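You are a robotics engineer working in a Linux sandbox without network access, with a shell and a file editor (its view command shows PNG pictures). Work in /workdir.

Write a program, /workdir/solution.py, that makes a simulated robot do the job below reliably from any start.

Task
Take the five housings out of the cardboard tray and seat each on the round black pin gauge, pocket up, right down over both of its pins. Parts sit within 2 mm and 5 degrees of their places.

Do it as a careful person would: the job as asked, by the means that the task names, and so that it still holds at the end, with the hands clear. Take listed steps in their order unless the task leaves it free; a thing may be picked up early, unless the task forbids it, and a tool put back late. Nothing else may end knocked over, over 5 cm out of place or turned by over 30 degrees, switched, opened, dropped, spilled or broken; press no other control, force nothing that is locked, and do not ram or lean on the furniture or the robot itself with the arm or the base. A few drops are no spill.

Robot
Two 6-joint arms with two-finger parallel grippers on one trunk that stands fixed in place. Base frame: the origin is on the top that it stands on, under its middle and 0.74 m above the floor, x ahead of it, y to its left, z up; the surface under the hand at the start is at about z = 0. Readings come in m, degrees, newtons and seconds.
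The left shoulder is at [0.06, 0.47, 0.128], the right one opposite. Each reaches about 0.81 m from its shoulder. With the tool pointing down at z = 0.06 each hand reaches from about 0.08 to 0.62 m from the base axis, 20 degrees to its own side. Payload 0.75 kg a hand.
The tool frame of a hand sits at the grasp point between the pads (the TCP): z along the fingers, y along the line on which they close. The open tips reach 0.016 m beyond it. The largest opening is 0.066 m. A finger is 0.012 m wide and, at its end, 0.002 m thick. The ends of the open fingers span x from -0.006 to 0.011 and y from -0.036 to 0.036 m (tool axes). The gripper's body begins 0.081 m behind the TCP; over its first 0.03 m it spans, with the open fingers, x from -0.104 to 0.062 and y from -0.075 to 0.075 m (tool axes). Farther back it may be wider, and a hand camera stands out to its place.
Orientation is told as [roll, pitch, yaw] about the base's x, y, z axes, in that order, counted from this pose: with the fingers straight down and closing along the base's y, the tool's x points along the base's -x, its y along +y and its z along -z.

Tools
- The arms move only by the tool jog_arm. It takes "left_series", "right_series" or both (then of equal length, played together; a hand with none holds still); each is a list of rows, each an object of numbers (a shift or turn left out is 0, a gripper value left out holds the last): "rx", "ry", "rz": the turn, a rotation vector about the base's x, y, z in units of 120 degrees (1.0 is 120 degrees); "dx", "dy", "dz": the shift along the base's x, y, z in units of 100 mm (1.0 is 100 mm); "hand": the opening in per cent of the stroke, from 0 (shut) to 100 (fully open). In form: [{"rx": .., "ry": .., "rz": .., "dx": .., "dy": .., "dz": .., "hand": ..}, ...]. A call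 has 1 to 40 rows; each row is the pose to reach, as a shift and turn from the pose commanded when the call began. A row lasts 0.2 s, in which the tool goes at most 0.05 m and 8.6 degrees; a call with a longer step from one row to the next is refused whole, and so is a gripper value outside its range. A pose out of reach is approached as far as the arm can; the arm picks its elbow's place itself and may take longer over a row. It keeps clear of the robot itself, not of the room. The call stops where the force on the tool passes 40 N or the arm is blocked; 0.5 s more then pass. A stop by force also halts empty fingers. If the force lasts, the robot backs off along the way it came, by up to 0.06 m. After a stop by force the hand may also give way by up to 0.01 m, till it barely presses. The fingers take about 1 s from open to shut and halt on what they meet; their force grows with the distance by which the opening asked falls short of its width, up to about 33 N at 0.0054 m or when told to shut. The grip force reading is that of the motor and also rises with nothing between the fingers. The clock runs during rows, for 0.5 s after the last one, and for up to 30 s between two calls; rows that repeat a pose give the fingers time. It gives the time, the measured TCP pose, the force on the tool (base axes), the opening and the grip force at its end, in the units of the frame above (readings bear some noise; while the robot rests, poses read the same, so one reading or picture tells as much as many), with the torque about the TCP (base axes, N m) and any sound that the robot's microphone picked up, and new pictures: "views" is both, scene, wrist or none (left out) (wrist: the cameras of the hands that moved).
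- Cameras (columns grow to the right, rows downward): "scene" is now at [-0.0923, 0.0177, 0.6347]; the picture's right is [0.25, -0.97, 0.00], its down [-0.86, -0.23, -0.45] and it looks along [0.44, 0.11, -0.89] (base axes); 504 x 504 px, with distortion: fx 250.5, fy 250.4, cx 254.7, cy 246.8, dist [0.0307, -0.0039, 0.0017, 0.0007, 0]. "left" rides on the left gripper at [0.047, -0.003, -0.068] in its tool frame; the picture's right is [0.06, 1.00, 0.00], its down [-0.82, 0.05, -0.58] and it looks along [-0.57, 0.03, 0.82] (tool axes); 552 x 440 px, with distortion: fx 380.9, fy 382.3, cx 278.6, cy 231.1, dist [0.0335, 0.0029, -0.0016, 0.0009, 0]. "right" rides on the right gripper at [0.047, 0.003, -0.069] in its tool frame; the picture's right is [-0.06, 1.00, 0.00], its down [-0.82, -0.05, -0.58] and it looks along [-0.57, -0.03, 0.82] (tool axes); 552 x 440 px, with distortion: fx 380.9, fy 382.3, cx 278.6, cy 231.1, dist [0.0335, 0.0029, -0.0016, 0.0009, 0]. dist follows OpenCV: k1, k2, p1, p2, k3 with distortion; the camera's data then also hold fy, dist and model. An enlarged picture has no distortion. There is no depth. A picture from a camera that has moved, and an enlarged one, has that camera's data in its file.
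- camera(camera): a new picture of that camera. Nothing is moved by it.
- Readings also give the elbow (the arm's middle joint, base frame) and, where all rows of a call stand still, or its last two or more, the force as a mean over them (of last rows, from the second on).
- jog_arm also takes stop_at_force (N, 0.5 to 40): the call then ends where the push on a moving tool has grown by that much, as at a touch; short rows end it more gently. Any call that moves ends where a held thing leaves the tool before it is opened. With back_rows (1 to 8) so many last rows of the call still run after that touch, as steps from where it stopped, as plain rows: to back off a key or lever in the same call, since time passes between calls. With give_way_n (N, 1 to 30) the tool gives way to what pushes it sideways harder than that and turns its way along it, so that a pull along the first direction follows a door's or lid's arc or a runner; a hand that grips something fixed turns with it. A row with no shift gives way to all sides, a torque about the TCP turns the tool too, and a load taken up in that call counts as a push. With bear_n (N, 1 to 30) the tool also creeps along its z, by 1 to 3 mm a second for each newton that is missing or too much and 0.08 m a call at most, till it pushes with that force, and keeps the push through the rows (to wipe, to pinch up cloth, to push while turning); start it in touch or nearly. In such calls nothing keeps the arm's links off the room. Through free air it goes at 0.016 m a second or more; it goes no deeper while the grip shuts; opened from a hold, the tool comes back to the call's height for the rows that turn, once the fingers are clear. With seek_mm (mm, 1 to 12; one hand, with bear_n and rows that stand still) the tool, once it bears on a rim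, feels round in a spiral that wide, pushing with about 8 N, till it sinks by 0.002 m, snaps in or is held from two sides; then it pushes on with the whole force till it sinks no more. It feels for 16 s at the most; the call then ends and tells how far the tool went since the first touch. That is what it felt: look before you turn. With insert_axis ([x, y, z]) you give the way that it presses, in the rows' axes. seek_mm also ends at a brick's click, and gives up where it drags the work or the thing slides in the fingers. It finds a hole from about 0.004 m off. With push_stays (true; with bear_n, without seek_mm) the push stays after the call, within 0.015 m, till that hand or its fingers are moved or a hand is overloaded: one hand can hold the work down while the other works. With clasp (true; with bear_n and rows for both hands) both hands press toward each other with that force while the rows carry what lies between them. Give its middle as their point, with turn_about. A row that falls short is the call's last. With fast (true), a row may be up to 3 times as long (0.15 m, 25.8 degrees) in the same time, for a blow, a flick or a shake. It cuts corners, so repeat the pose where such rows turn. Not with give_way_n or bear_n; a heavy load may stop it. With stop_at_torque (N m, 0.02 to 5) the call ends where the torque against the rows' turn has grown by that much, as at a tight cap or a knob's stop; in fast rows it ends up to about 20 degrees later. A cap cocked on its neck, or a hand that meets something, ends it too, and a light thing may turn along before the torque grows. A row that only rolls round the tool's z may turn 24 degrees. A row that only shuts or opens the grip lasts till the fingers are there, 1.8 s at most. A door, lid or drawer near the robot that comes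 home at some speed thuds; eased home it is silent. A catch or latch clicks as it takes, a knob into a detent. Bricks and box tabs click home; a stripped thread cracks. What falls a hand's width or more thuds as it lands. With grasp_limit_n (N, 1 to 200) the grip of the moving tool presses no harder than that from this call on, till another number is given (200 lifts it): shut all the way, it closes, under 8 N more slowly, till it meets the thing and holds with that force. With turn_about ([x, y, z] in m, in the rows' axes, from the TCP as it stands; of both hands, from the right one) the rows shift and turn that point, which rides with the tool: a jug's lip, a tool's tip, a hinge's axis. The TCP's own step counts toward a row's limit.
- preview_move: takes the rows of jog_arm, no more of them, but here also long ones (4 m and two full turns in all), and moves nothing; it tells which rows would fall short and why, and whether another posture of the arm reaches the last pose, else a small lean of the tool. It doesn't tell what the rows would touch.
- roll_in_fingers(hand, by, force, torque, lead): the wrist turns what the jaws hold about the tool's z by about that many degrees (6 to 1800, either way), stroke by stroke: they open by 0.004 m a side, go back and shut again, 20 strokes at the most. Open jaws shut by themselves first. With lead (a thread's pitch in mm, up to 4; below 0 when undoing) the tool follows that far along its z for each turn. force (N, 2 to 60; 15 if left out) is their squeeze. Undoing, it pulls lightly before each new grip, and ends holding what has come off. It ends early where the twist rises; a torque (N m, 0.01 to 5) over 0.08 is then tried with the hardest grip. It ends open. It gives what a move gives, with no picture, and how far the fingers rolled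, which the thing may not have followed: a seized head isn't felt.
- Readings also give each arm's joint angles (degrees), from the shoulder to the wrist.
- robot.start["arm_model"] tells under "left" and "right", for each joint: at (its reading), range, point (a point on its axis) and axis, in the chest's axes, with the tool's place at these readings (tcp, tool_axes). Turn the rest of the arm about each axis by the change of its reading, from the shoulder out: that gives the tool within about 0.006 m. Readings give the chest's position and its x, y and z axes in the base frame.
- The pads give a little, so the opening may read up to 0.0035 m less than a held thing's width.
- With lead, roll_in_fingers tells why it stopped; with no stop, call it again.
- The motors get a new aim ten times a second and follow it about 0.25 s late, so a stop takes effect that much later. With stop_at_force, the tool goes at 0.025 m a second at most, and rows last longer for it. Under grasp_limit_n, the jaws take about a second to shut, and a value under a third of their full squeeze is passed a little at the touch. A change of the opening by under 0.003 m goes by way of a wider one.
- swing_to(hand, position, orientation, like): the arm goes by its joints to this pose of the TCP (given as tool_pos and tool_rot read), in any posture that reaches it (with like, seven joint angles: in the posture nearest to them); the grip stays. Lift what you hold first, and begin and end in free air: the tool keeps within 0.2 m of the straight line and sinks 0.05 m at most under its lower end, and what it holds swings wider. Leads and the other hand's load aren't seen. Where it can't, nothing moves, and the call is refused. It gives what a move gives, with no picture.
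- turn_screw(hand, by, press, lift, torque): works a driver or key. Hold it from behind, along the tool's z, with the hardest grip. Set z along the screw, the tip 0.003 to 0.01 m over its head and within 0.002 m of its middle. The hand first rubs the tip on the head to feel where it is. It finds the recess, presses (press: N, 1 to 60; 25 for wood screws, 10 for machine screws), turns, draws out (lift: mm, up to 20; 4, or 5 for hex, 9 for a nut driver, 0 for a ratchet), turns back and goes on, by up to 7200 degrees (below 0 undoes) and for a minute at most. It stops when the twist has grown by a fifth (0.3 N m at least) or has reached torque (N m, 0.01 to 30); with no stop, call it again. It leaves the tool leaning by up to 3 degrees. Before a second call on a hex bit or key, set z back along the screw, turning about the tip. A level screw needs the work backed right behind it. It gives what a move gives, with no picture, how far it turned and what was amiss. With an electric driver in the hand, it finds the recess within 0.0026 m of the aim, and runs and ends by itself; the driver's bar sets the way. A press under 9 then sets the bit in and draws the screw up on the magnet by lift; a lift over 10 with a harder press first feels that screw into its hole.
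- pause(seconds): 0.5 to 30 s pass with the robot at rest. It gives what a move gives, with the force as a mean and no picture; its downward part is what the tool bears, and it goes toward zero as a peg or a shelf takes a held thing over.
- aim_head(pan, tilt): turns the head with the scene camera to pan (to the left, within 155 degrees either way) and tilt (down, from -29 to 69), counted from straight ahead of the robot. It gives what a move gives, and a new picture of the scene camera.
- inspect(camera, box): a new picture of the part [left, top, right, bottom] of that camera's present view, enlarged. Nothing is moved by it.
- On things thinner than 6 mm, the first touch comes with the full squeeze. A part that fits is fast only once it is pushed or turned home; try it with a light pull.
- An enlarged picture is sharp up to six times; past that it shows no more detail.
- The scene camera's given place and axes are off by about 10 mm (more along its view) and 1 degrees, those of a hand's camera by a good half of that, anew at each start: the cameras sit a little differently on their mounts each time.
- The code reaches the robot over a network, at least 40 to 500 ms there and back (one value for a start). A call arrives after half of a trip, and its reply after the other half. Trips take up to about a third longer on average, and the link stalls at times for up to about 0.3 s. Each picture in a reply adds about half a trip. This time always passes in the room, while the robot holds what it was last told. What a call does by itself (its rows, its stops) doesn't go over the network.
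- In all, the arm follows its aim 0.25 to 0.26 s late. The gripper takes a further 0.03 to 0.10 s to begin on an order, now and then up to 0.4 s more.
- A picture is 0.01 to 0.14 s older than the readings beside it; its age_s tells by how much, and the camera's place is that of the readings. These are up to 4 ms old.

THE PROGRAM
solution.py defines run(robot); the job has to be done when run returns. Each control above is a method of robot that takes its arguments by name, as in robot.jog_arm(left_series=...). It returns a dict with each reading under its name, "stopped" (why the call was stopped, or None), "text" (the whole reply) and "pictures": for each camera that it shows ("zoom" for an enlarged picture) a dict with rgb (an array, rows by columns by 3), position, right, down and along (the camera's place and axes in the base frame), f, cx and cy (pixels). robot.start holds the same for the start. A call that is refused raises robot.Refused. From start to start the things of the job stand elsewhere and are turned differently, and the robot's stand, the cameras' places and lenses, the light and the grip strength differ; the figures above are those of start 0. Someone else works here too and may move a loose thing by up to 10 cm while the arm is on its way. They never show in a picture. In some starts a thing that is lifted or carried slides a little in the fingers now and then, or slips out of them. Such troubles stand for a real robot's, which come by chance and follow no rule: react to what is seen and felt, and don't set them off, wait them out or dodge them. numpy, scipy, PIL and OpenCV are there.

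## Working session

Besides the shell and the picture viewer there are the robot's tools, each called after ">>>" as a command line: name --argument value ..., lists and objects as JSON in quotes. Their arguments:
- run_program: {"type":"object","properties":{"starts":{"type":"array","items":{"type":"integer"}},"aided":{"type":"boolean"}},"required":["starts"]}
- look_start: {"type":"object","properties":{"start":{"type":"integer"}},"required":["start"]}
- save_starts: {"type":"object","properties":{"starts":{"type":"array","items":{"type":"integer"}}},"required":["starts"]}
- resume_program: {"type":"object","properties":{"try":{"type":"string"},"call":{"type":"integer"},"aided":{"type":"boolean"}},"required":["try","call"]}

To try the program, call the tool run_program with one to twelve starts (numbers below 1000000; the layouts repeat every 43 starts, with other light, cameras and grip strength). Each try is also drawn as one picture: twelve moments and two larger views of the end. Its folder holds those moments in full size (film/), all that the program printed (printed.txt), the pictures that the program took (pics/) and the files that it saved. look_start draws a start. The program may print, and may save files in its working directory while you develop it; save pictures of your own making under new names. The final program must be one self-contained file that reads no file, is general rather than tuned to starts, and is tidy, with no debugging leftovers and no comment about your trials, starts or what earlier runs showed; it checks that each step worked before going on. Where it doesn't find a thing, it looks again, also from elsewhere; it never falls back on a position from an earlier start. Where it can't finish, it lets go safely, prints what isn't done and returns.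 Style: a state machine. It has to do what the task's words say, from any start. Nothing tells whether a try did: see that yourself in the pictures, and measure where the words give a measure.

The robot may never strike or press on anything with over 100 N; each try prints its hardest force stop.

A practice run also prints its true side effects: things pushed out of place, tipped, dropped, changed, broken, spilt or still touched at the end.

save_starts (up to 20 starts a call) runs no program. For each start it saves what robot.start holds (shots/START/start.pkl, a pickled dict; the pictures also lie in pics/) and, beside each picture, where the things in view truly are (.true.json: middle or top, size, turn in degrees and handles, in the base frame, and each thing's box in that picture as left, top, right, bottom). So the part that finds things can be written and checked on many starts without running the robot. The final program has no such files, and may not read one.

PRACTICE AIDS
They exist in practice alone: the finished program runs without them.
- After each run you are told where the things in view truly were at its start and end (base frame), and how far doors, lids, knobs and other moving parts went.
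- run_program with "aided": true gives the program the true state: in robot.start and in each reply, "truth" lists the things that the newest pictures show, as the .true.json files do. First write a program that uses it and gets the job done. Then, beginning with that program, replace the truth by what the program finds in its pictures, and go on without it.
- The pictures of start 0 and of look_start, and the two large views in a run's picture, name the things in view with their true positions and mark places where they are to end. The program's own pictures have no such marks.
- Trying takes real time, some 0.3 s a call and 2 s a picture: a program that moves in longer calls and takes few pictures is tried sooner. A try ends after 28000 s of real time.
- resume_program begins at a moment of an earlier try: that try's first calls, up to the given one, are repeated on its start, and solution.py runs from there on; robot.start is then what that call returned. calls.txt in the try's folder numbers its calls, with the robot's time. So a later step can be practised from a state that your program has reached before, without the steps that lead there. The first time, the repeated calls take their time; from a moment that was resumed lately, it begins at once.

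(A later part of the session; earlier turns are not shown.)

View /workdir/view/m1.png

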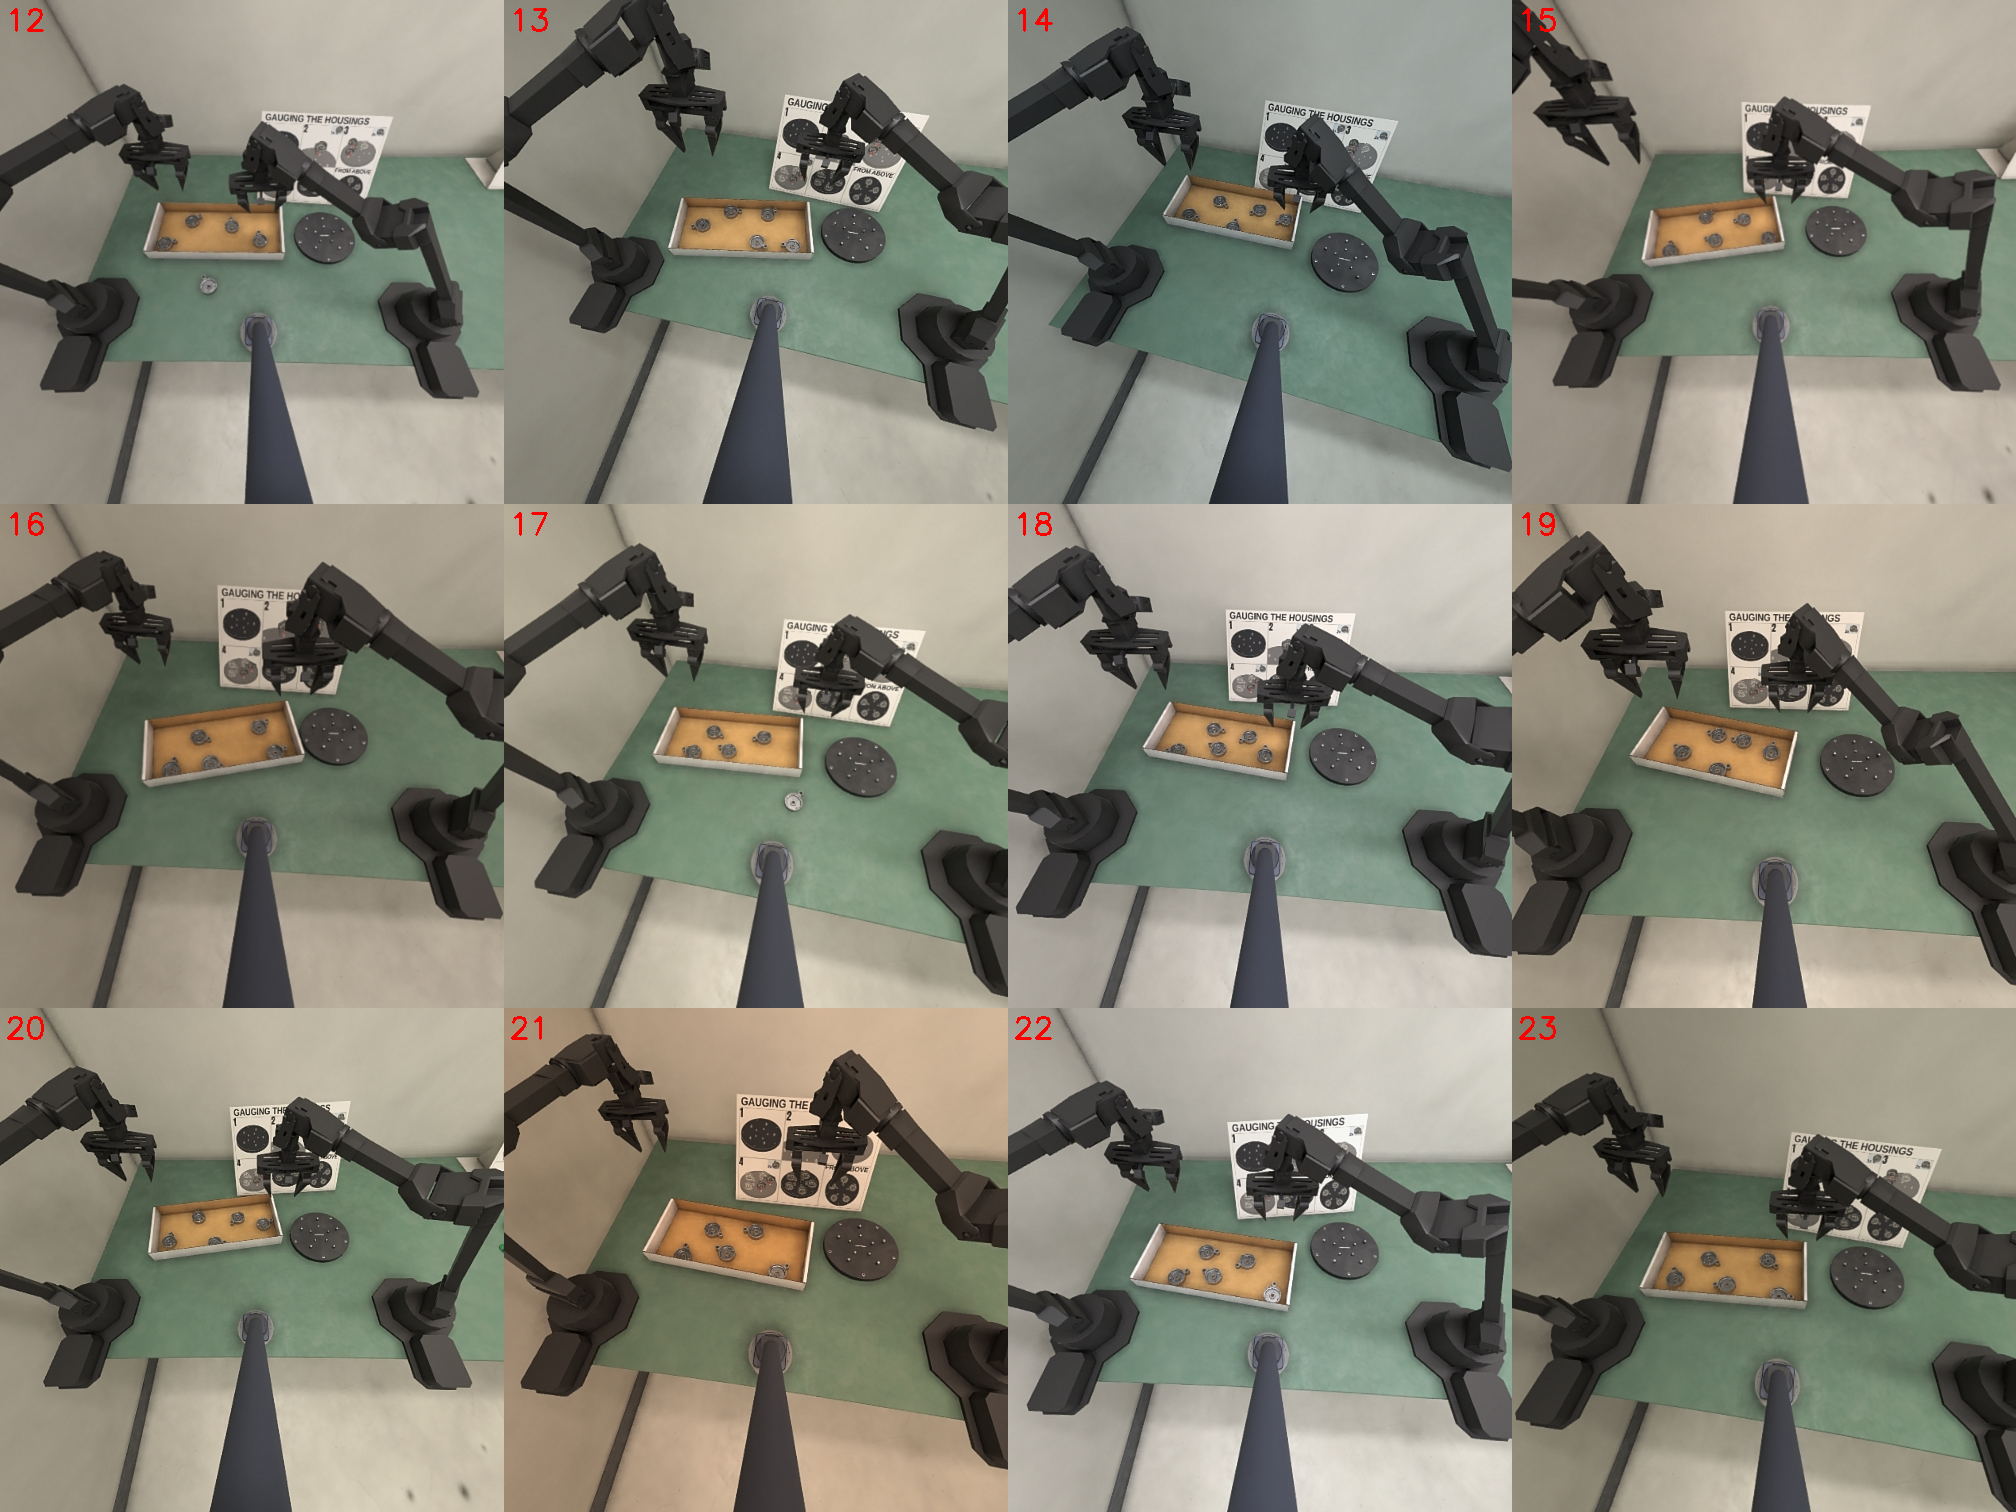

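View /workdir/view/m2.png

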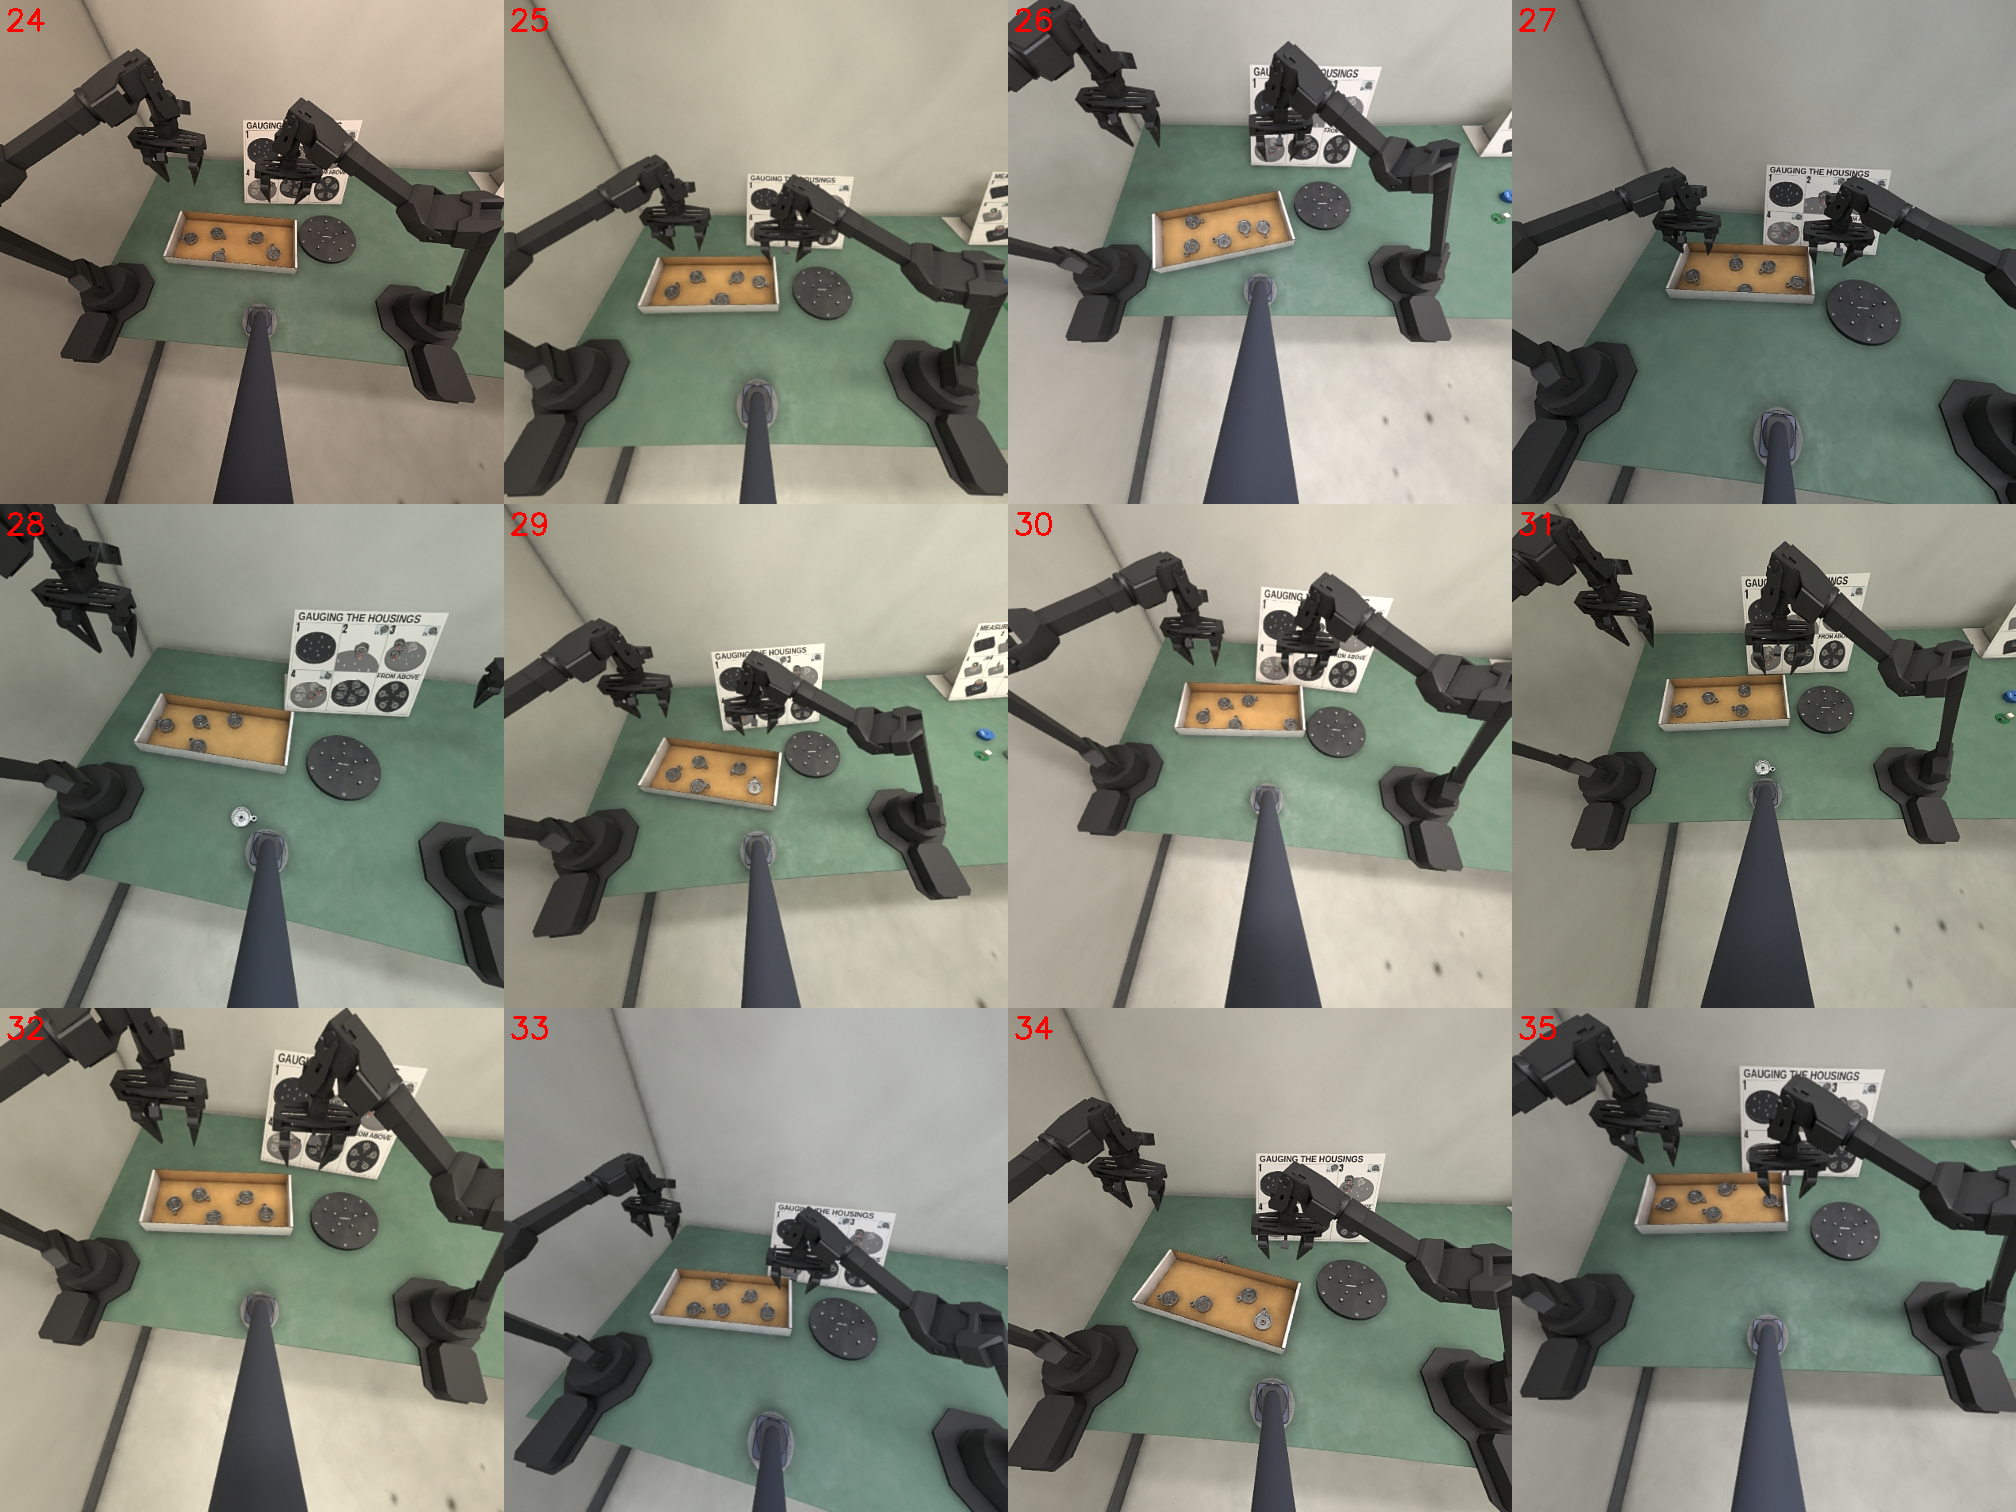

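```bash
cd /workdir; python3 -c "
import cv2
m=cv2.imread('view/m3.png')[:1008]
cv2.imwrite('view/m3.png',cv2.resize(m,None,fx=0.8,fy=0.8,interpolation=cv2.INTER_AREA))"
```

```text
(no output)
```

View /workdir/view/m3.png

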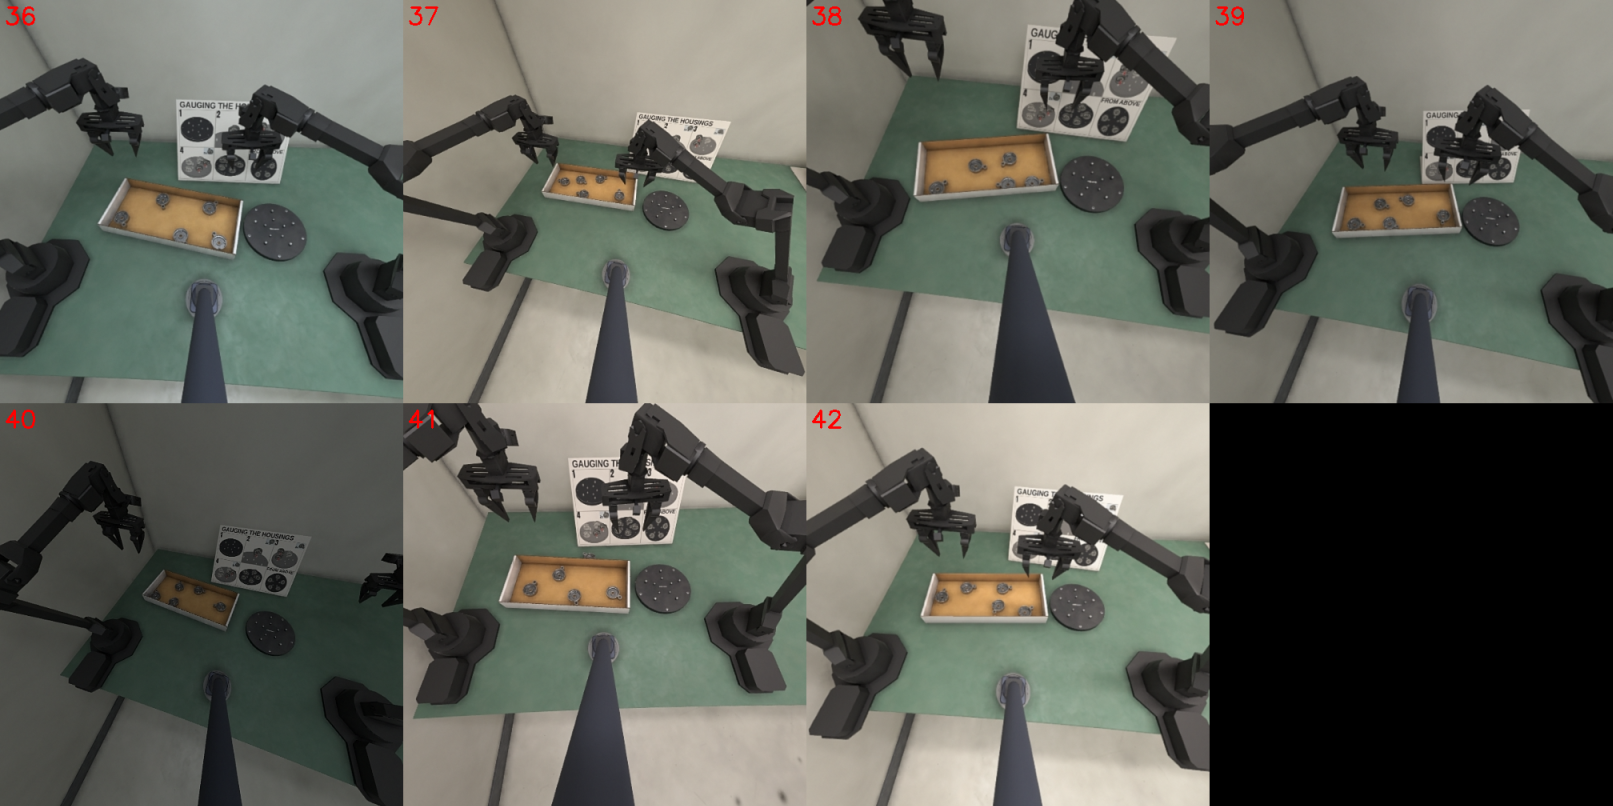

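```bash
cd /workdir; cat > solution.py <<'E'
import numpy as np, cv2, pickle
def run(robot):
    for n,b in [('sheet',[228,40,400,190]),('gauge',[300,190,390,280]),('tray',[170,175,270,275])]:
        r=robot.inspect(camera='scene',box=b)
        print(r['text']); print({k:(v if k!='rgb' else v.shape) for k,v in r['pictures']['zoom'].items()})
    r=robot.inspect(camera='left',box=[190,0,290,90])
    print({k:(v if k!='rgb' else v.shape) for k,v in r['pictures']['zoom'].items()})
    r=robot.inspect(camera='left',box=[0,0,552,440])
    print({k:(v if k!='rgb' else v.shape) for k,v in r['pictures']['zoom'].items()})
    print(r.keys())
    print(dir(robot))
E
```

```text
(no output)
```

>>> run_program --starts '[0]' --aided true

```text
start 0: the program ran to its end; ended at 3 s after 5 calls; force stops 0; side effects: none; picture: runs/005_start0/film.png
truly, at the start (base frame, m): deburred housing middle [0.327, 0.46, 0.012], turned -140.0 degrees; deburred housing middle [0.373, 0.341, 0.012], turned -130.0 degrees; deburred housing middle [0.295, 0.308, 0.012], turned 55.0 degrees; deburred housing middle [0.342, 0.166, 0.012], turned -20.0 degrees; deburred housing middle [0.217, 0.128, 0.012], turned -60.0 degrees; tagged cardboard tray middle [0.325, 0.284, 0.026], turned -15.0 degrees
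truly, at the end (base frame, m): deburred housing middle [0.327, 0.46, 0.012], turned -140.0 degrees; deburred housing middle [0.373, 0.341, 0.012], turned -130.0 degrees; deburred housing middle [0.295, 0.308, 0.012], turned 55.0 degrees; deburred housing middle [0.342, 0.166, 0.012], turned -20.0 degrees; deburred housing middle [0.217, 0.128, 0.012], turned -60.0 degrees; tagged cardboard tray middle [0.325, 0.284, 0.026], turned -15.0 degrees
2.96 times; it has an f, cx and cy of its own
{'position': array([-0.0923,  0.0177,  0.6347]), 'right': array([ 0.2531, -0.9674,  0.    ]), 'down': array([-0.8622, -0.2256, -0.4535]), 'along': array([ 0.4388,  0.1148, -0.8912]), 'f': 741.3, 'cx': 78.8, 'cy': 637.0, 'age_s': 0.024, 'rgb': (504, 504, 3)}
5.61 times; it has an f, cx and cy of its own
{'position': array([-0.0923,  0.0177,  0.6347]), 'right': array([ 0.2531, -0.9674,  0.    ]), 'down': array([-0.8622, -0.2256, -0.4535]), 'along': array([ 0.4388,  0.1148, -0.8912]), 'f': 1404.5, 'cx': -250.6, 'cy': 318.2, 'age_s': 0.032, 'rgb': (504, 504, 3)}
5.05 times; it has an f, cx and cy of its own
{'position': array([-0.0923,  0.0177,  0.6347]), 'right': array([ 0.2531, -0.9674,  0.    ]), 'down': array([-0.8622, -0.2256, -0.4535]), 'along': array([ 0.4388,  0.1148, -0.8912]), 'f': 1264.4, 'cx': 426.5, 'cy': 361.9, 'age_s': 0.046, 'rgb': (504, 504, 3)}
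{'position': array([0.2756, 0.476 , 0.3487]), 'right': array([-0.0618,  0.9981,  0.0018]), 'down': array([0.8209, 0.0499, 0.5689]), 'along': array([ 0.5677,  0.0367, -0.8224]), 'f': 1931.5, 'cx': 470.5, 'cy': 1150.1, 'age_s': 0.042, 'rgb': (443, 552, 3)}
{'position': array([0.2756, 0.476 , 0.3488]), 'right': array([-0.0618,  0.9981,  0.0018]), 'down': array([0.8208, 0.0498, 0.569 ]), 'along': array([ 0.5678,  0.0367, -0.8223]), 'f': 387.7, 'cx': 278.9, 'cy': 231.7, 'age_s': 0.016, 'rgb': (443, 552, 3)}
dict_keys(['stopped', 'text', '1.02 times; it has an f, cx and cy of its own', 'truth', 'pictures'])
['Refused', '__class__', '__delattr__', '__dict__', '__dir__', '__doc__', '__eq__', '__firstlineno__', '__format__', '__ge__', '__getattr__', '__getattribute__', '__getstate__', '__gt__', '__hash__', '__init__', '__init_subclass__', '__le__', '__lt__', '__module__', '__ne__', '__new__', '__reduce__', '__reduce_ex__', '__repr__', '__setattr__', '__sizeof__', '__static_attributes__', '__str__', '__subclasshook__', '__weakref__', '_answer', '_n', 'start']
```

```bash
cd /workdir; ls -R runs/005_start0 | head -40; cat runs/005_start0/calls.txt; python3 -c "
import cv2,glob,numpy as np
f=sorted(glob.glob('runs/005_start0/pics/*zoom*.png')); print(f)
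i=[cv2.imread(x) for x in f]
i=[cv2.resize(x,(int(x.shape[1]*756/x.shape[0]),756),interpolation=cv2.INTER_CUBIC) for x in i]
a=np.hstack(i[:2]); b=np.hstack(i[2:4]); w=max(a.shape[1],b.shape[1])
a=np.pad(a,((0,0),(0,w-a.shape[1]),(0,0)));b=np.pad(b,((0,0),(0,w-b.shape[1]),(0,0)))
cv2.imwrite('view/a.png',np.vstack([a,b]))"
```

```text
runs/005_start0:
calls.txt
film
film.png
pics
printed.txt
solution.py

runs/005_start0/film:
00_0s.png
01_0s.png
02_0s.png
03_0s.png
04_0s.png
05_0s.png
06_3s.png
07_3s.png
08_3s.png
09_3s.png
10_3s.png
11_3s.png

runs/005_start0/pics:
000_left.json
000_left.png
000_right.json
000_right.png
000_scene.json
000_scene.png
001_zoom.json
001_zoom.png
002_zoom.json
002_zoom.png
003_zoom.json
003_zoom.png
004_zoom.json
004_zoom.png
005_zoom.json
005_zoom.png
1 0.2 s inspect
2 0.8 s inspect
3 1.3 s inspect
4 1.9 s inspect
5 2.4 s inspect
['runs/005_start0/pics/001_zoom.png', 'runs/005_start0/pics/002_zoom.png', 'runs/005_start0/pics/003_zoom.png', 'runs/005_start0/pics/004_zoom.png', 'runs/005_start0/pics/005_zoom.png']
```

View /workdir/view/a.png

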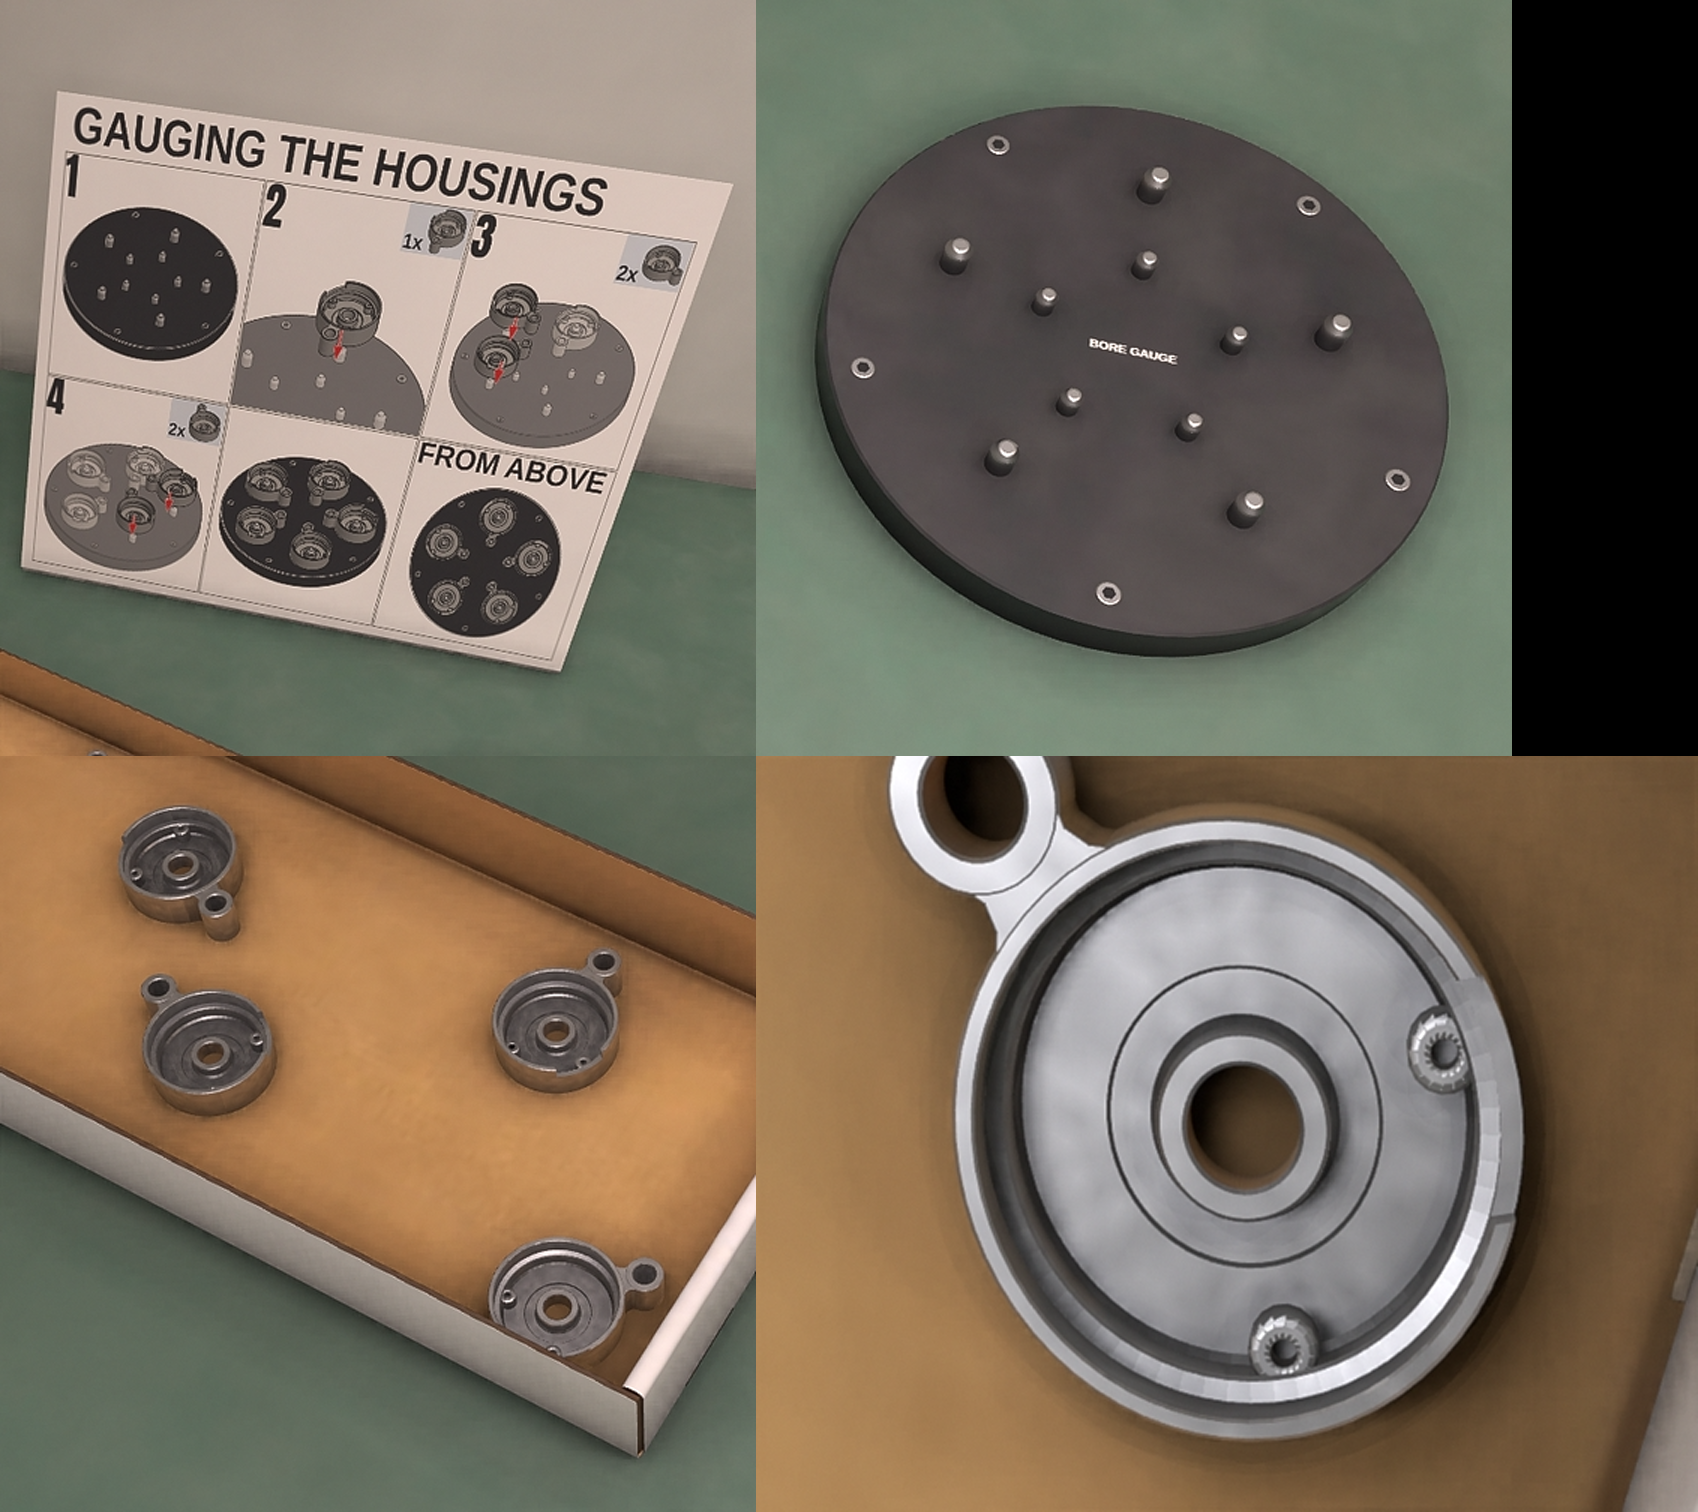

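```bash
cd /workdir; cat > solution.py <<'E'
import numpy as np, cv2, pickle
from scipy.spatial.transform import Rotation as Ro
LOG=[]
def run(robot):
    def rec(tag,r):
        LOG.append((tag,r)); return r
    p=robot.start['pictures']['scene']
    d=p['along']+p['right']*(345-p['cx'])/p['f']+p['down']*(233-p['cy'])/p['f']
    g=p['position']+d*(0.015-p['position'][2])/d[2]
    print('gauge',g)
    rec('start',robot.start)
    k=0
    for yaw,off,z in [(0,0,0.16),(0,0,0.10),(72,0.0,0.12),(144,0.0,0.12),(-72,0,0.12),(0,0.06,0.07),(0,-0.06,0.07)]:
        y=np.radians(yaw); u=np.array([np.cos(y),np.sin(y),0])
        pos=np.array([g[0],g[1],z])-u*((z-0.02)*0.45+off)
        r=robot.swing_to(hand='right',position=[float(x) for x in pos],orientation=[0,0,yaw])
        print(pos.round(4),yaw,r['right_tool_pos'],r['right_tool_rot'],r['right_joint angles'],r['right_contact_force'],r['t'])
        if k==0: print(r['text']); print(r.keys())
        k+=1
        r=rec('gs',robot.pause(seconds=0.5))
        print('   ',r['right_tool_pos'],r['right_tool_rot'],r['right_contact_force'])
        r=rec('g',robot.camera(camera='right'))
        if k==1: print(r['text']); print(r.keys())
    h=np.array([0.342,0.166,0.012])
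    robot.swing_to(hand='right',position=[0.3,-0.4,0.2],orientation=[0,0,0])
    for yaw,off,z in [(0,0,0.12),(-20,0,0.07),(-110,0.0,0.07),(70,0.0,0.07),(-20,-0.06,0.09)]:
        y=np.radians(yaw); u=np.array([np.cos(y),np.sin(y),0])
        pos=np.array([h[0],h[1],z+0.02])-u*((z-0.02)*0.3+off)
        r=robot.swing_to(hand='left',position=[float(x) for x in pos],orientation=[0,0,yaw])
        print(pos.round(4),yaw,r['left_tool_pos'],r['left_tool_rot'],r['left_joint angles'],r['left_contact_force'],r['t'])
        r=rec('hs',robot.pause(seconds=0.5))
        r=rec('h',robot.camera(camera='left'))
        p=r['pictures']['left']
        v=h-p['position']; z=v@p['along']; u=p['cx']+p['f']*(v@p['right'])/z; w=p['cy']+p['f']*(v@p['down'])/z
        s=p['f']*0.05/z
        r=rec('hz',robot.inspect(camera='left',box=[int(max(0,u-s*1.2)),int(max(0,w-s)),int(min(552,u+s*1.2)),int(min(440,w+s))]))
    for hand in [60,30,0,100]:
        r=rec('f',robot.jog_arm(left_series=[{'hand':hand}],views='wrist'))
        print(r['text'])
    pickle.dump(LOG,open('log.pkl','wb'))
E
```

```text
(no output)
```

>>> run_program --starts '[0]' --aided true

```text
start 0: the program ran to its end; ended at 62 s after 46 calls; force stops 0; side effects: none; picture: runs/006_start0/film.png
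truly, at the start (base frame, m): deburred housing middle [0.327, 0.46, 0.012], turned -140.0 degrees; deburred housing middle [0.373, 0.341, 0.012], turned -130.0 degrees; deburred housing middle [0.295, 0.308, 0.012], turned 55.0 degrees; deburred housing middle [0.342, 0.166, 0.012], turned -20.0 degrees; deburred housing middle [0.217, 0.128, 0.012], turned -60.0 degrees; tagged cardboard tray middle [0.325, 0.284, 0.026], turned -15.0 degrees
truly, at the end (base frame, m): deburred housing middle [0.327, 0.46, 0.012], turned -140.0 degrees; deburred housing middle [0.373, 0.341, 0.012], turned -130.0 degrees; deburred housing middle [0.295, 0.308, 0.012], turned 55.0 degrees; deburred housing middle [0.342, 0.166, 0.012], turned -20.0 degrees; deburred housing middle [0.217, 0.128, 0.012], turned -60.0 degrees; tagged cardboard tray middle [0.325, 0.284, 0.026], turned -15.0 degrees; gauging leaflet middle [0.636, 0.054, 0.133], turned -91.0 degrees
2.5]
left_mean force: [-1.25, 1.32, 1.36]
left_torque: [0.26, 0.2, -0.02]
left_gripper_width: 0.0201
left_finger_force: 0.0
left_joint angles: [45.0, 20.9, 0.0, 85.2, -0.1, 74.8, 25.0]
left_elbow: [0.1748, 0.3546, 0.3879]
right_tool_pos: [0.3, -0.4001, 0.1947]
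right_tool_rot: [-0.4, 0.9, -0.2]
right_contact_force: [4.2, 1.3, -0.8]
right_mean force: [2.69, 1.37, -0.22]
right_torque: [-0.05, -0.08, 0.02]
right_gripper_width: 0.066
right_finger_force: 0.2
right_joint angles: [16.3, -19.5, 0.0, 116.5, -0.1, 84.1, 16.5]
right_elbow: [0.0182, -0.484, 0.4306]
left joints allow a turn about the tool's z of: [200.0, -150.0]
chest position: [0.0001, 0.0002, 0.1281]
chest axes: [[1.0, 0.0, 0.0], [0.0, 1.0, 0.0], [0.0, 0.0, 1.0]]
head pan, tilt: [14.7, 63.0]
t: 59.2
left_tool_pos: [0.377, 0.1536, 0.104]
left_tool_rot: [0.4, 0.7, -19.9]
left_contact_force: [1.0, -0.8, 2.5]
left_mean force: [0.88, -0.87, 2.55]
left_torque: [0.26, 0.19, -0.05]
left_gripper_width: 0.0
left_finger_force: 25.4
left_joint angles: [45.0, 20.9, 0.0, 85.2, -0.1, 74.7, 25.0]
left_elbow: [0.1748, 0.3546, 0.3879]
right_tool_pos: [0.3, -0.4002, 0.1948]
right_tool_rot: [-0.4, 0.9, -0.2]
right_contact_force: [2.9, 0.4, -0.2]
right_mean force: [2.84, 0.85, -0.32]
right_torque: [-0.01, -0.04, 0.01]
right_gripper_width: 0.066
right_finger_force: 0.1
right_joint angles: [16.3, -19.6, 0.0, 116.5, -0.1, 84.1, 16.5]
right_elbow: [0.0166, -0.4827, 0.4303]
left joints allow a turn about the tool's z of: [200.0, -150.0]
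chest position: [0.0001, 0.0002, 0.1281]
chest axes: [[1.0, 0.0, 0.0], [0.0, 1.0, 0.0], [0.0, 0.0, 1.0]]
head pan, tilt: [14.7, 63.0]
t: 61.3
left_tool_pos: [0.3773, 0.1536, 0.1039]
left_tool_rot: [0.4, 0.6, -19.9]
left_contact_force: [1.0, -1.1, 1.9]
left_mean force: [-0.08, -0.16, 1.92]
left_torque: [0.26, 0.2, -0.02]
left_gripper_width: 0.0661
left_finger_force: 0.0
left_joint angles: [45.0, 20.9, 0.0, 85.3, -0.1, 74.6, 25.0]
left_elbow: [0.1748, 0.3546, 0.3879]
right_tool_pos: [0.2999, -0.4002, 0.1948]
right_tool_rot: [-0.4, 0.9, -0.2]
right_contact_force: [1.2, 0.5, -0.4]
right_mean force: [2.43, 0.76, -0.52]
right_torque: [-0.05, 0.01, -0.02]
right_gripper_width: 0.066
right_finger_force: 0.1
right_joint angles: [16.3, -19.6, 0.0, 116.5, -0.1, 84.1, 16.5]
right_elbow: [0.0166, -0.4827, 0.4303]
left joints allow a turn about the tool's z of: [200.0, -150.0]
chest position: [0.0001, 0.0002, 0.1281]
chest axes: [[1.0, 0.0, 0.0], [0.0, 1.0, 0.0], [0.0, 0.0, 1.0]]
head pan, tilt: [14.7, 63.0]
```

```bash
cd /workdir; ls runs/006_start0; head -70 runs/006_start0/printed.txt | cut -c1-330 | grep -v -E "^(left_|chest|head)"; cat > dev/grid.py <<'E'
import sys,cv2,numpy as np
def grid(ims,cols,h=None,out='view/a.png'):
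    h=h or ims[0].shape[0]
    ims=[cv2.resize(x,(int(round(x.shape[1]*h/x.shape[0])),h),interpolation=cv2.INTER_AREA) for x in ims]
    ims=[x if x.ndim==3 else cv2.cvtColor(x,cv2.COLOR_GRAY2BGR) for x in ims]
    w=max(x.shape[1] for x in ims)
    ims=[np.pad(x,((0,0),(0,w-x.shape[1]),(0,0))) for x in ims]
    while len(ims)%cols: ims.append(np.zeros_like(ims[0]))
    cv2.imwrite(out,np.vstack([np.hstack(ims[i:i+cols]) for i in range(0,len(ims),cols)]))
if __name__=='__main__':
    grid([cv2.imread(f) for f in sys.argv[3:]],int(sys.argv[1]),int(sys.argv[2]))
E
python3 dev/grid.py 4 400 $(ls runs/006_start0/pics/*.png | grep -v 000_ | head -20)
```

```text
calls.txt
film
film.png
log.pkl
pics
printed.txt
solution.py
gauge [ 0.32087472 -0.14076268  0.015     ]
[ 0.2579 -0.1408  0.16  ] 0 [0.2572, -0.1456, 0.1557] [-1.0, 0.6, 0.0] [58.7, 6.0, 0.0, 96.5, 0.0, 78.7, 58.7] [-5.3, -9.5, -2.2] 2.1
t: 2.1
right_tool_pos: [0.2572, -0.1456, 0.1557]
right_tool_rot: [-1.0, 0.6, 0.0]
right_contact_force: [-5.3, -9.5, -2.2]
right_torque: [-0.24, 0.06, 0.06]
right_gripper_width: 0.066
right_finger_force: 0.0
right_joint angles: [58.7, 6.0, 0.0, 96.5, 0.0, 78.7, 58.7]
right_elbow: [0.1062, -0.3924, 0.4212]
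dict_keys(['stopped', 'text', 't', 'left_tool_pos', 'left_tool_rot', 'left_contact_force', 'left_torque', 'left_gripper_width', 'left_finger_force', 'left_joint angles', 'left_elbow', 'right_tool_pos', 'right_tool_rot', 'right_contact_force', 'right_torque', 'right_gripper_width', 'right_finger_force', 'right_joint angles', 'rig
    [0.2573, -0.1448, 0.1555] [-0.9, 0.5, 0.0] [-4.9, -8.6, -1.6]
taken
dict_keys(['stopped', 'text', 'taken', 'truth', 'pictures'])
[ 0.2849 -0.1408  0.1   ] 0 [0.2838, -0.1402, 0.1008] [-0.2, 0.1, 0.1] [55.8, 11.9, 0.0, 99.4, 0.0, 69.1, 55.7] [1.2, 1.9, 3.5] 5.2
    [0.2839, -0.1406, 0.0999] [-0.3, 0.2, 0.0] [0.0, 0.6, 4.5]
[ 0.307  -0.1836  0.12  ] 72 [0.3059, -0.1819, 0.1064] [0.6, 1.8, 71.8] [49.6, 9.0, 0.0, 102.2, -0.2, 70.7, -22.2] [6.6, 9.4, -2.0] 9.3
    [0.306, -0.1823, 0.1068] [0.6, 1.8, 72.2] [5.9, 8.7, -2.1]
[ 0.3573 -0.1672  0.12  ] 144 [0.3545, -0.1691, 0.1151] [0.8, -0.2, 144.0] [45.6, 15.3, 0.0, 91.5, 0.0, 74.0, -98.5] [-8.5, -8.6, -2.2] 13.3
    [0.3549, -0.1688, 0.1152] [0.8, -0.2, 144.0] [-7.4, -6.3, -1.7]
[ 0.307 -0.098  0.12 ] -72 [0.3061, -0.1014, 0.1148] [-0.8, -0.5, -72.0] [56.2, 19.5, 0.0, 85.3, 0.1, 76.1, 128.1] [-6.0, -11.3, -2.1] 19.2
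    [0.3061, -0.1011, 0.1148] [-0.7, -0.5, -72.0] [-5.7, -9.6, -1.8]
[ 0.2384 -0.1408  0.07  ] 0 [0.2386, -0.1429, 0.0571] [-1.8, 0.9, -0.7] [61.4, 12.1, 0.0, 108.4, 0.0, 61.6, 61.9] [6.7, 9.5, -1.4] 23.2
    [0.2379, -0.1431, 0.057] [-1.8, 0.9, -0.5] [5.8, 9.9, -2.2]
[ 0.3584 -0.1408  0.07  ] 0 [0.3535, -0.1431, 0.0651] [-0.6, 0.4, -0.1] [48.1, 21.8, 0.0, 91.7, -0.1, 67.2, 48.2] [-8.7, -8.7, -2.0] 26.5
    [0.3547, -0.1431, 0.0648] [-0.6, 0.4, -0.1] [-8.8, -8.5, -0.7]
[0.312 0.166 0.14 ] 0 [0.3102, 0.1711, 0.136] [0.8, 0.6, -0.1] [50.1, 8.7, 0.0, 96.7, 0.0, 75.6, 49.9] [-5.4, 7.3, -1.3] 32.4
[0.3279 0.1711 0.09  ] -20 [0.3268, 0.171, 0.0897] [0.2, 0.4, -19.7] [48.3, 13.1, 0.0, 99.9, 0.0, 67.5, 28.5] [1.0, -1.1, 4.7] 36.3
[0.3471 0.1801 0.09  ] -110 [0.3441, 0.1821, 0.0855] [-0.6, 0.4, -109.9] [45.5, 14.2, 0.0, 99.1, -0.2, 67.4, -64.4] [-1.5, 1.6, 0.9] 41.2
[0.3369 0.1519 0.09  ] 70 [0.3356, 0.1551, 0.0852] [0.8, -0.4, 69.7] [48.8, 16.8, 0.0, 95.4, 0.1, 68.7, 118.5] [-7.0, 8.0, -0.8] 47.1
[0.3786 0.1527 0.11  ] -20 [0.3757, 0.1539, 0.1051] [0.5, 0.8, -19.9] [45.1, 20.7, 0.0, 85.3, 0.0, 75.0, 25.2] [-9.1, 7.3, -2.1] 51.8
t: 55.9
right_tool_pos: [0.3, -0.4001, 0.1946]
right_tool_rot: [-0.4, 0.9, -0.2]
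right_contact_force: [2.3, 0.7, -0.4]
right_mean force: [2.91, 1.1, -0.52]
right_torque: [-0.06, -0.06, -0.02]
right_gripper_width: 0.066
right_finger_force: 0.2
right_joint angles: [16.3, -19.5, 0.0, 116.5, -0.1, 84.1, 16.5]
right_elbow: [0.0182, -0.484, 0.4306]
left joints allow a turn about the tool's z of: [200.0, -150.0]
t: 57.5
```

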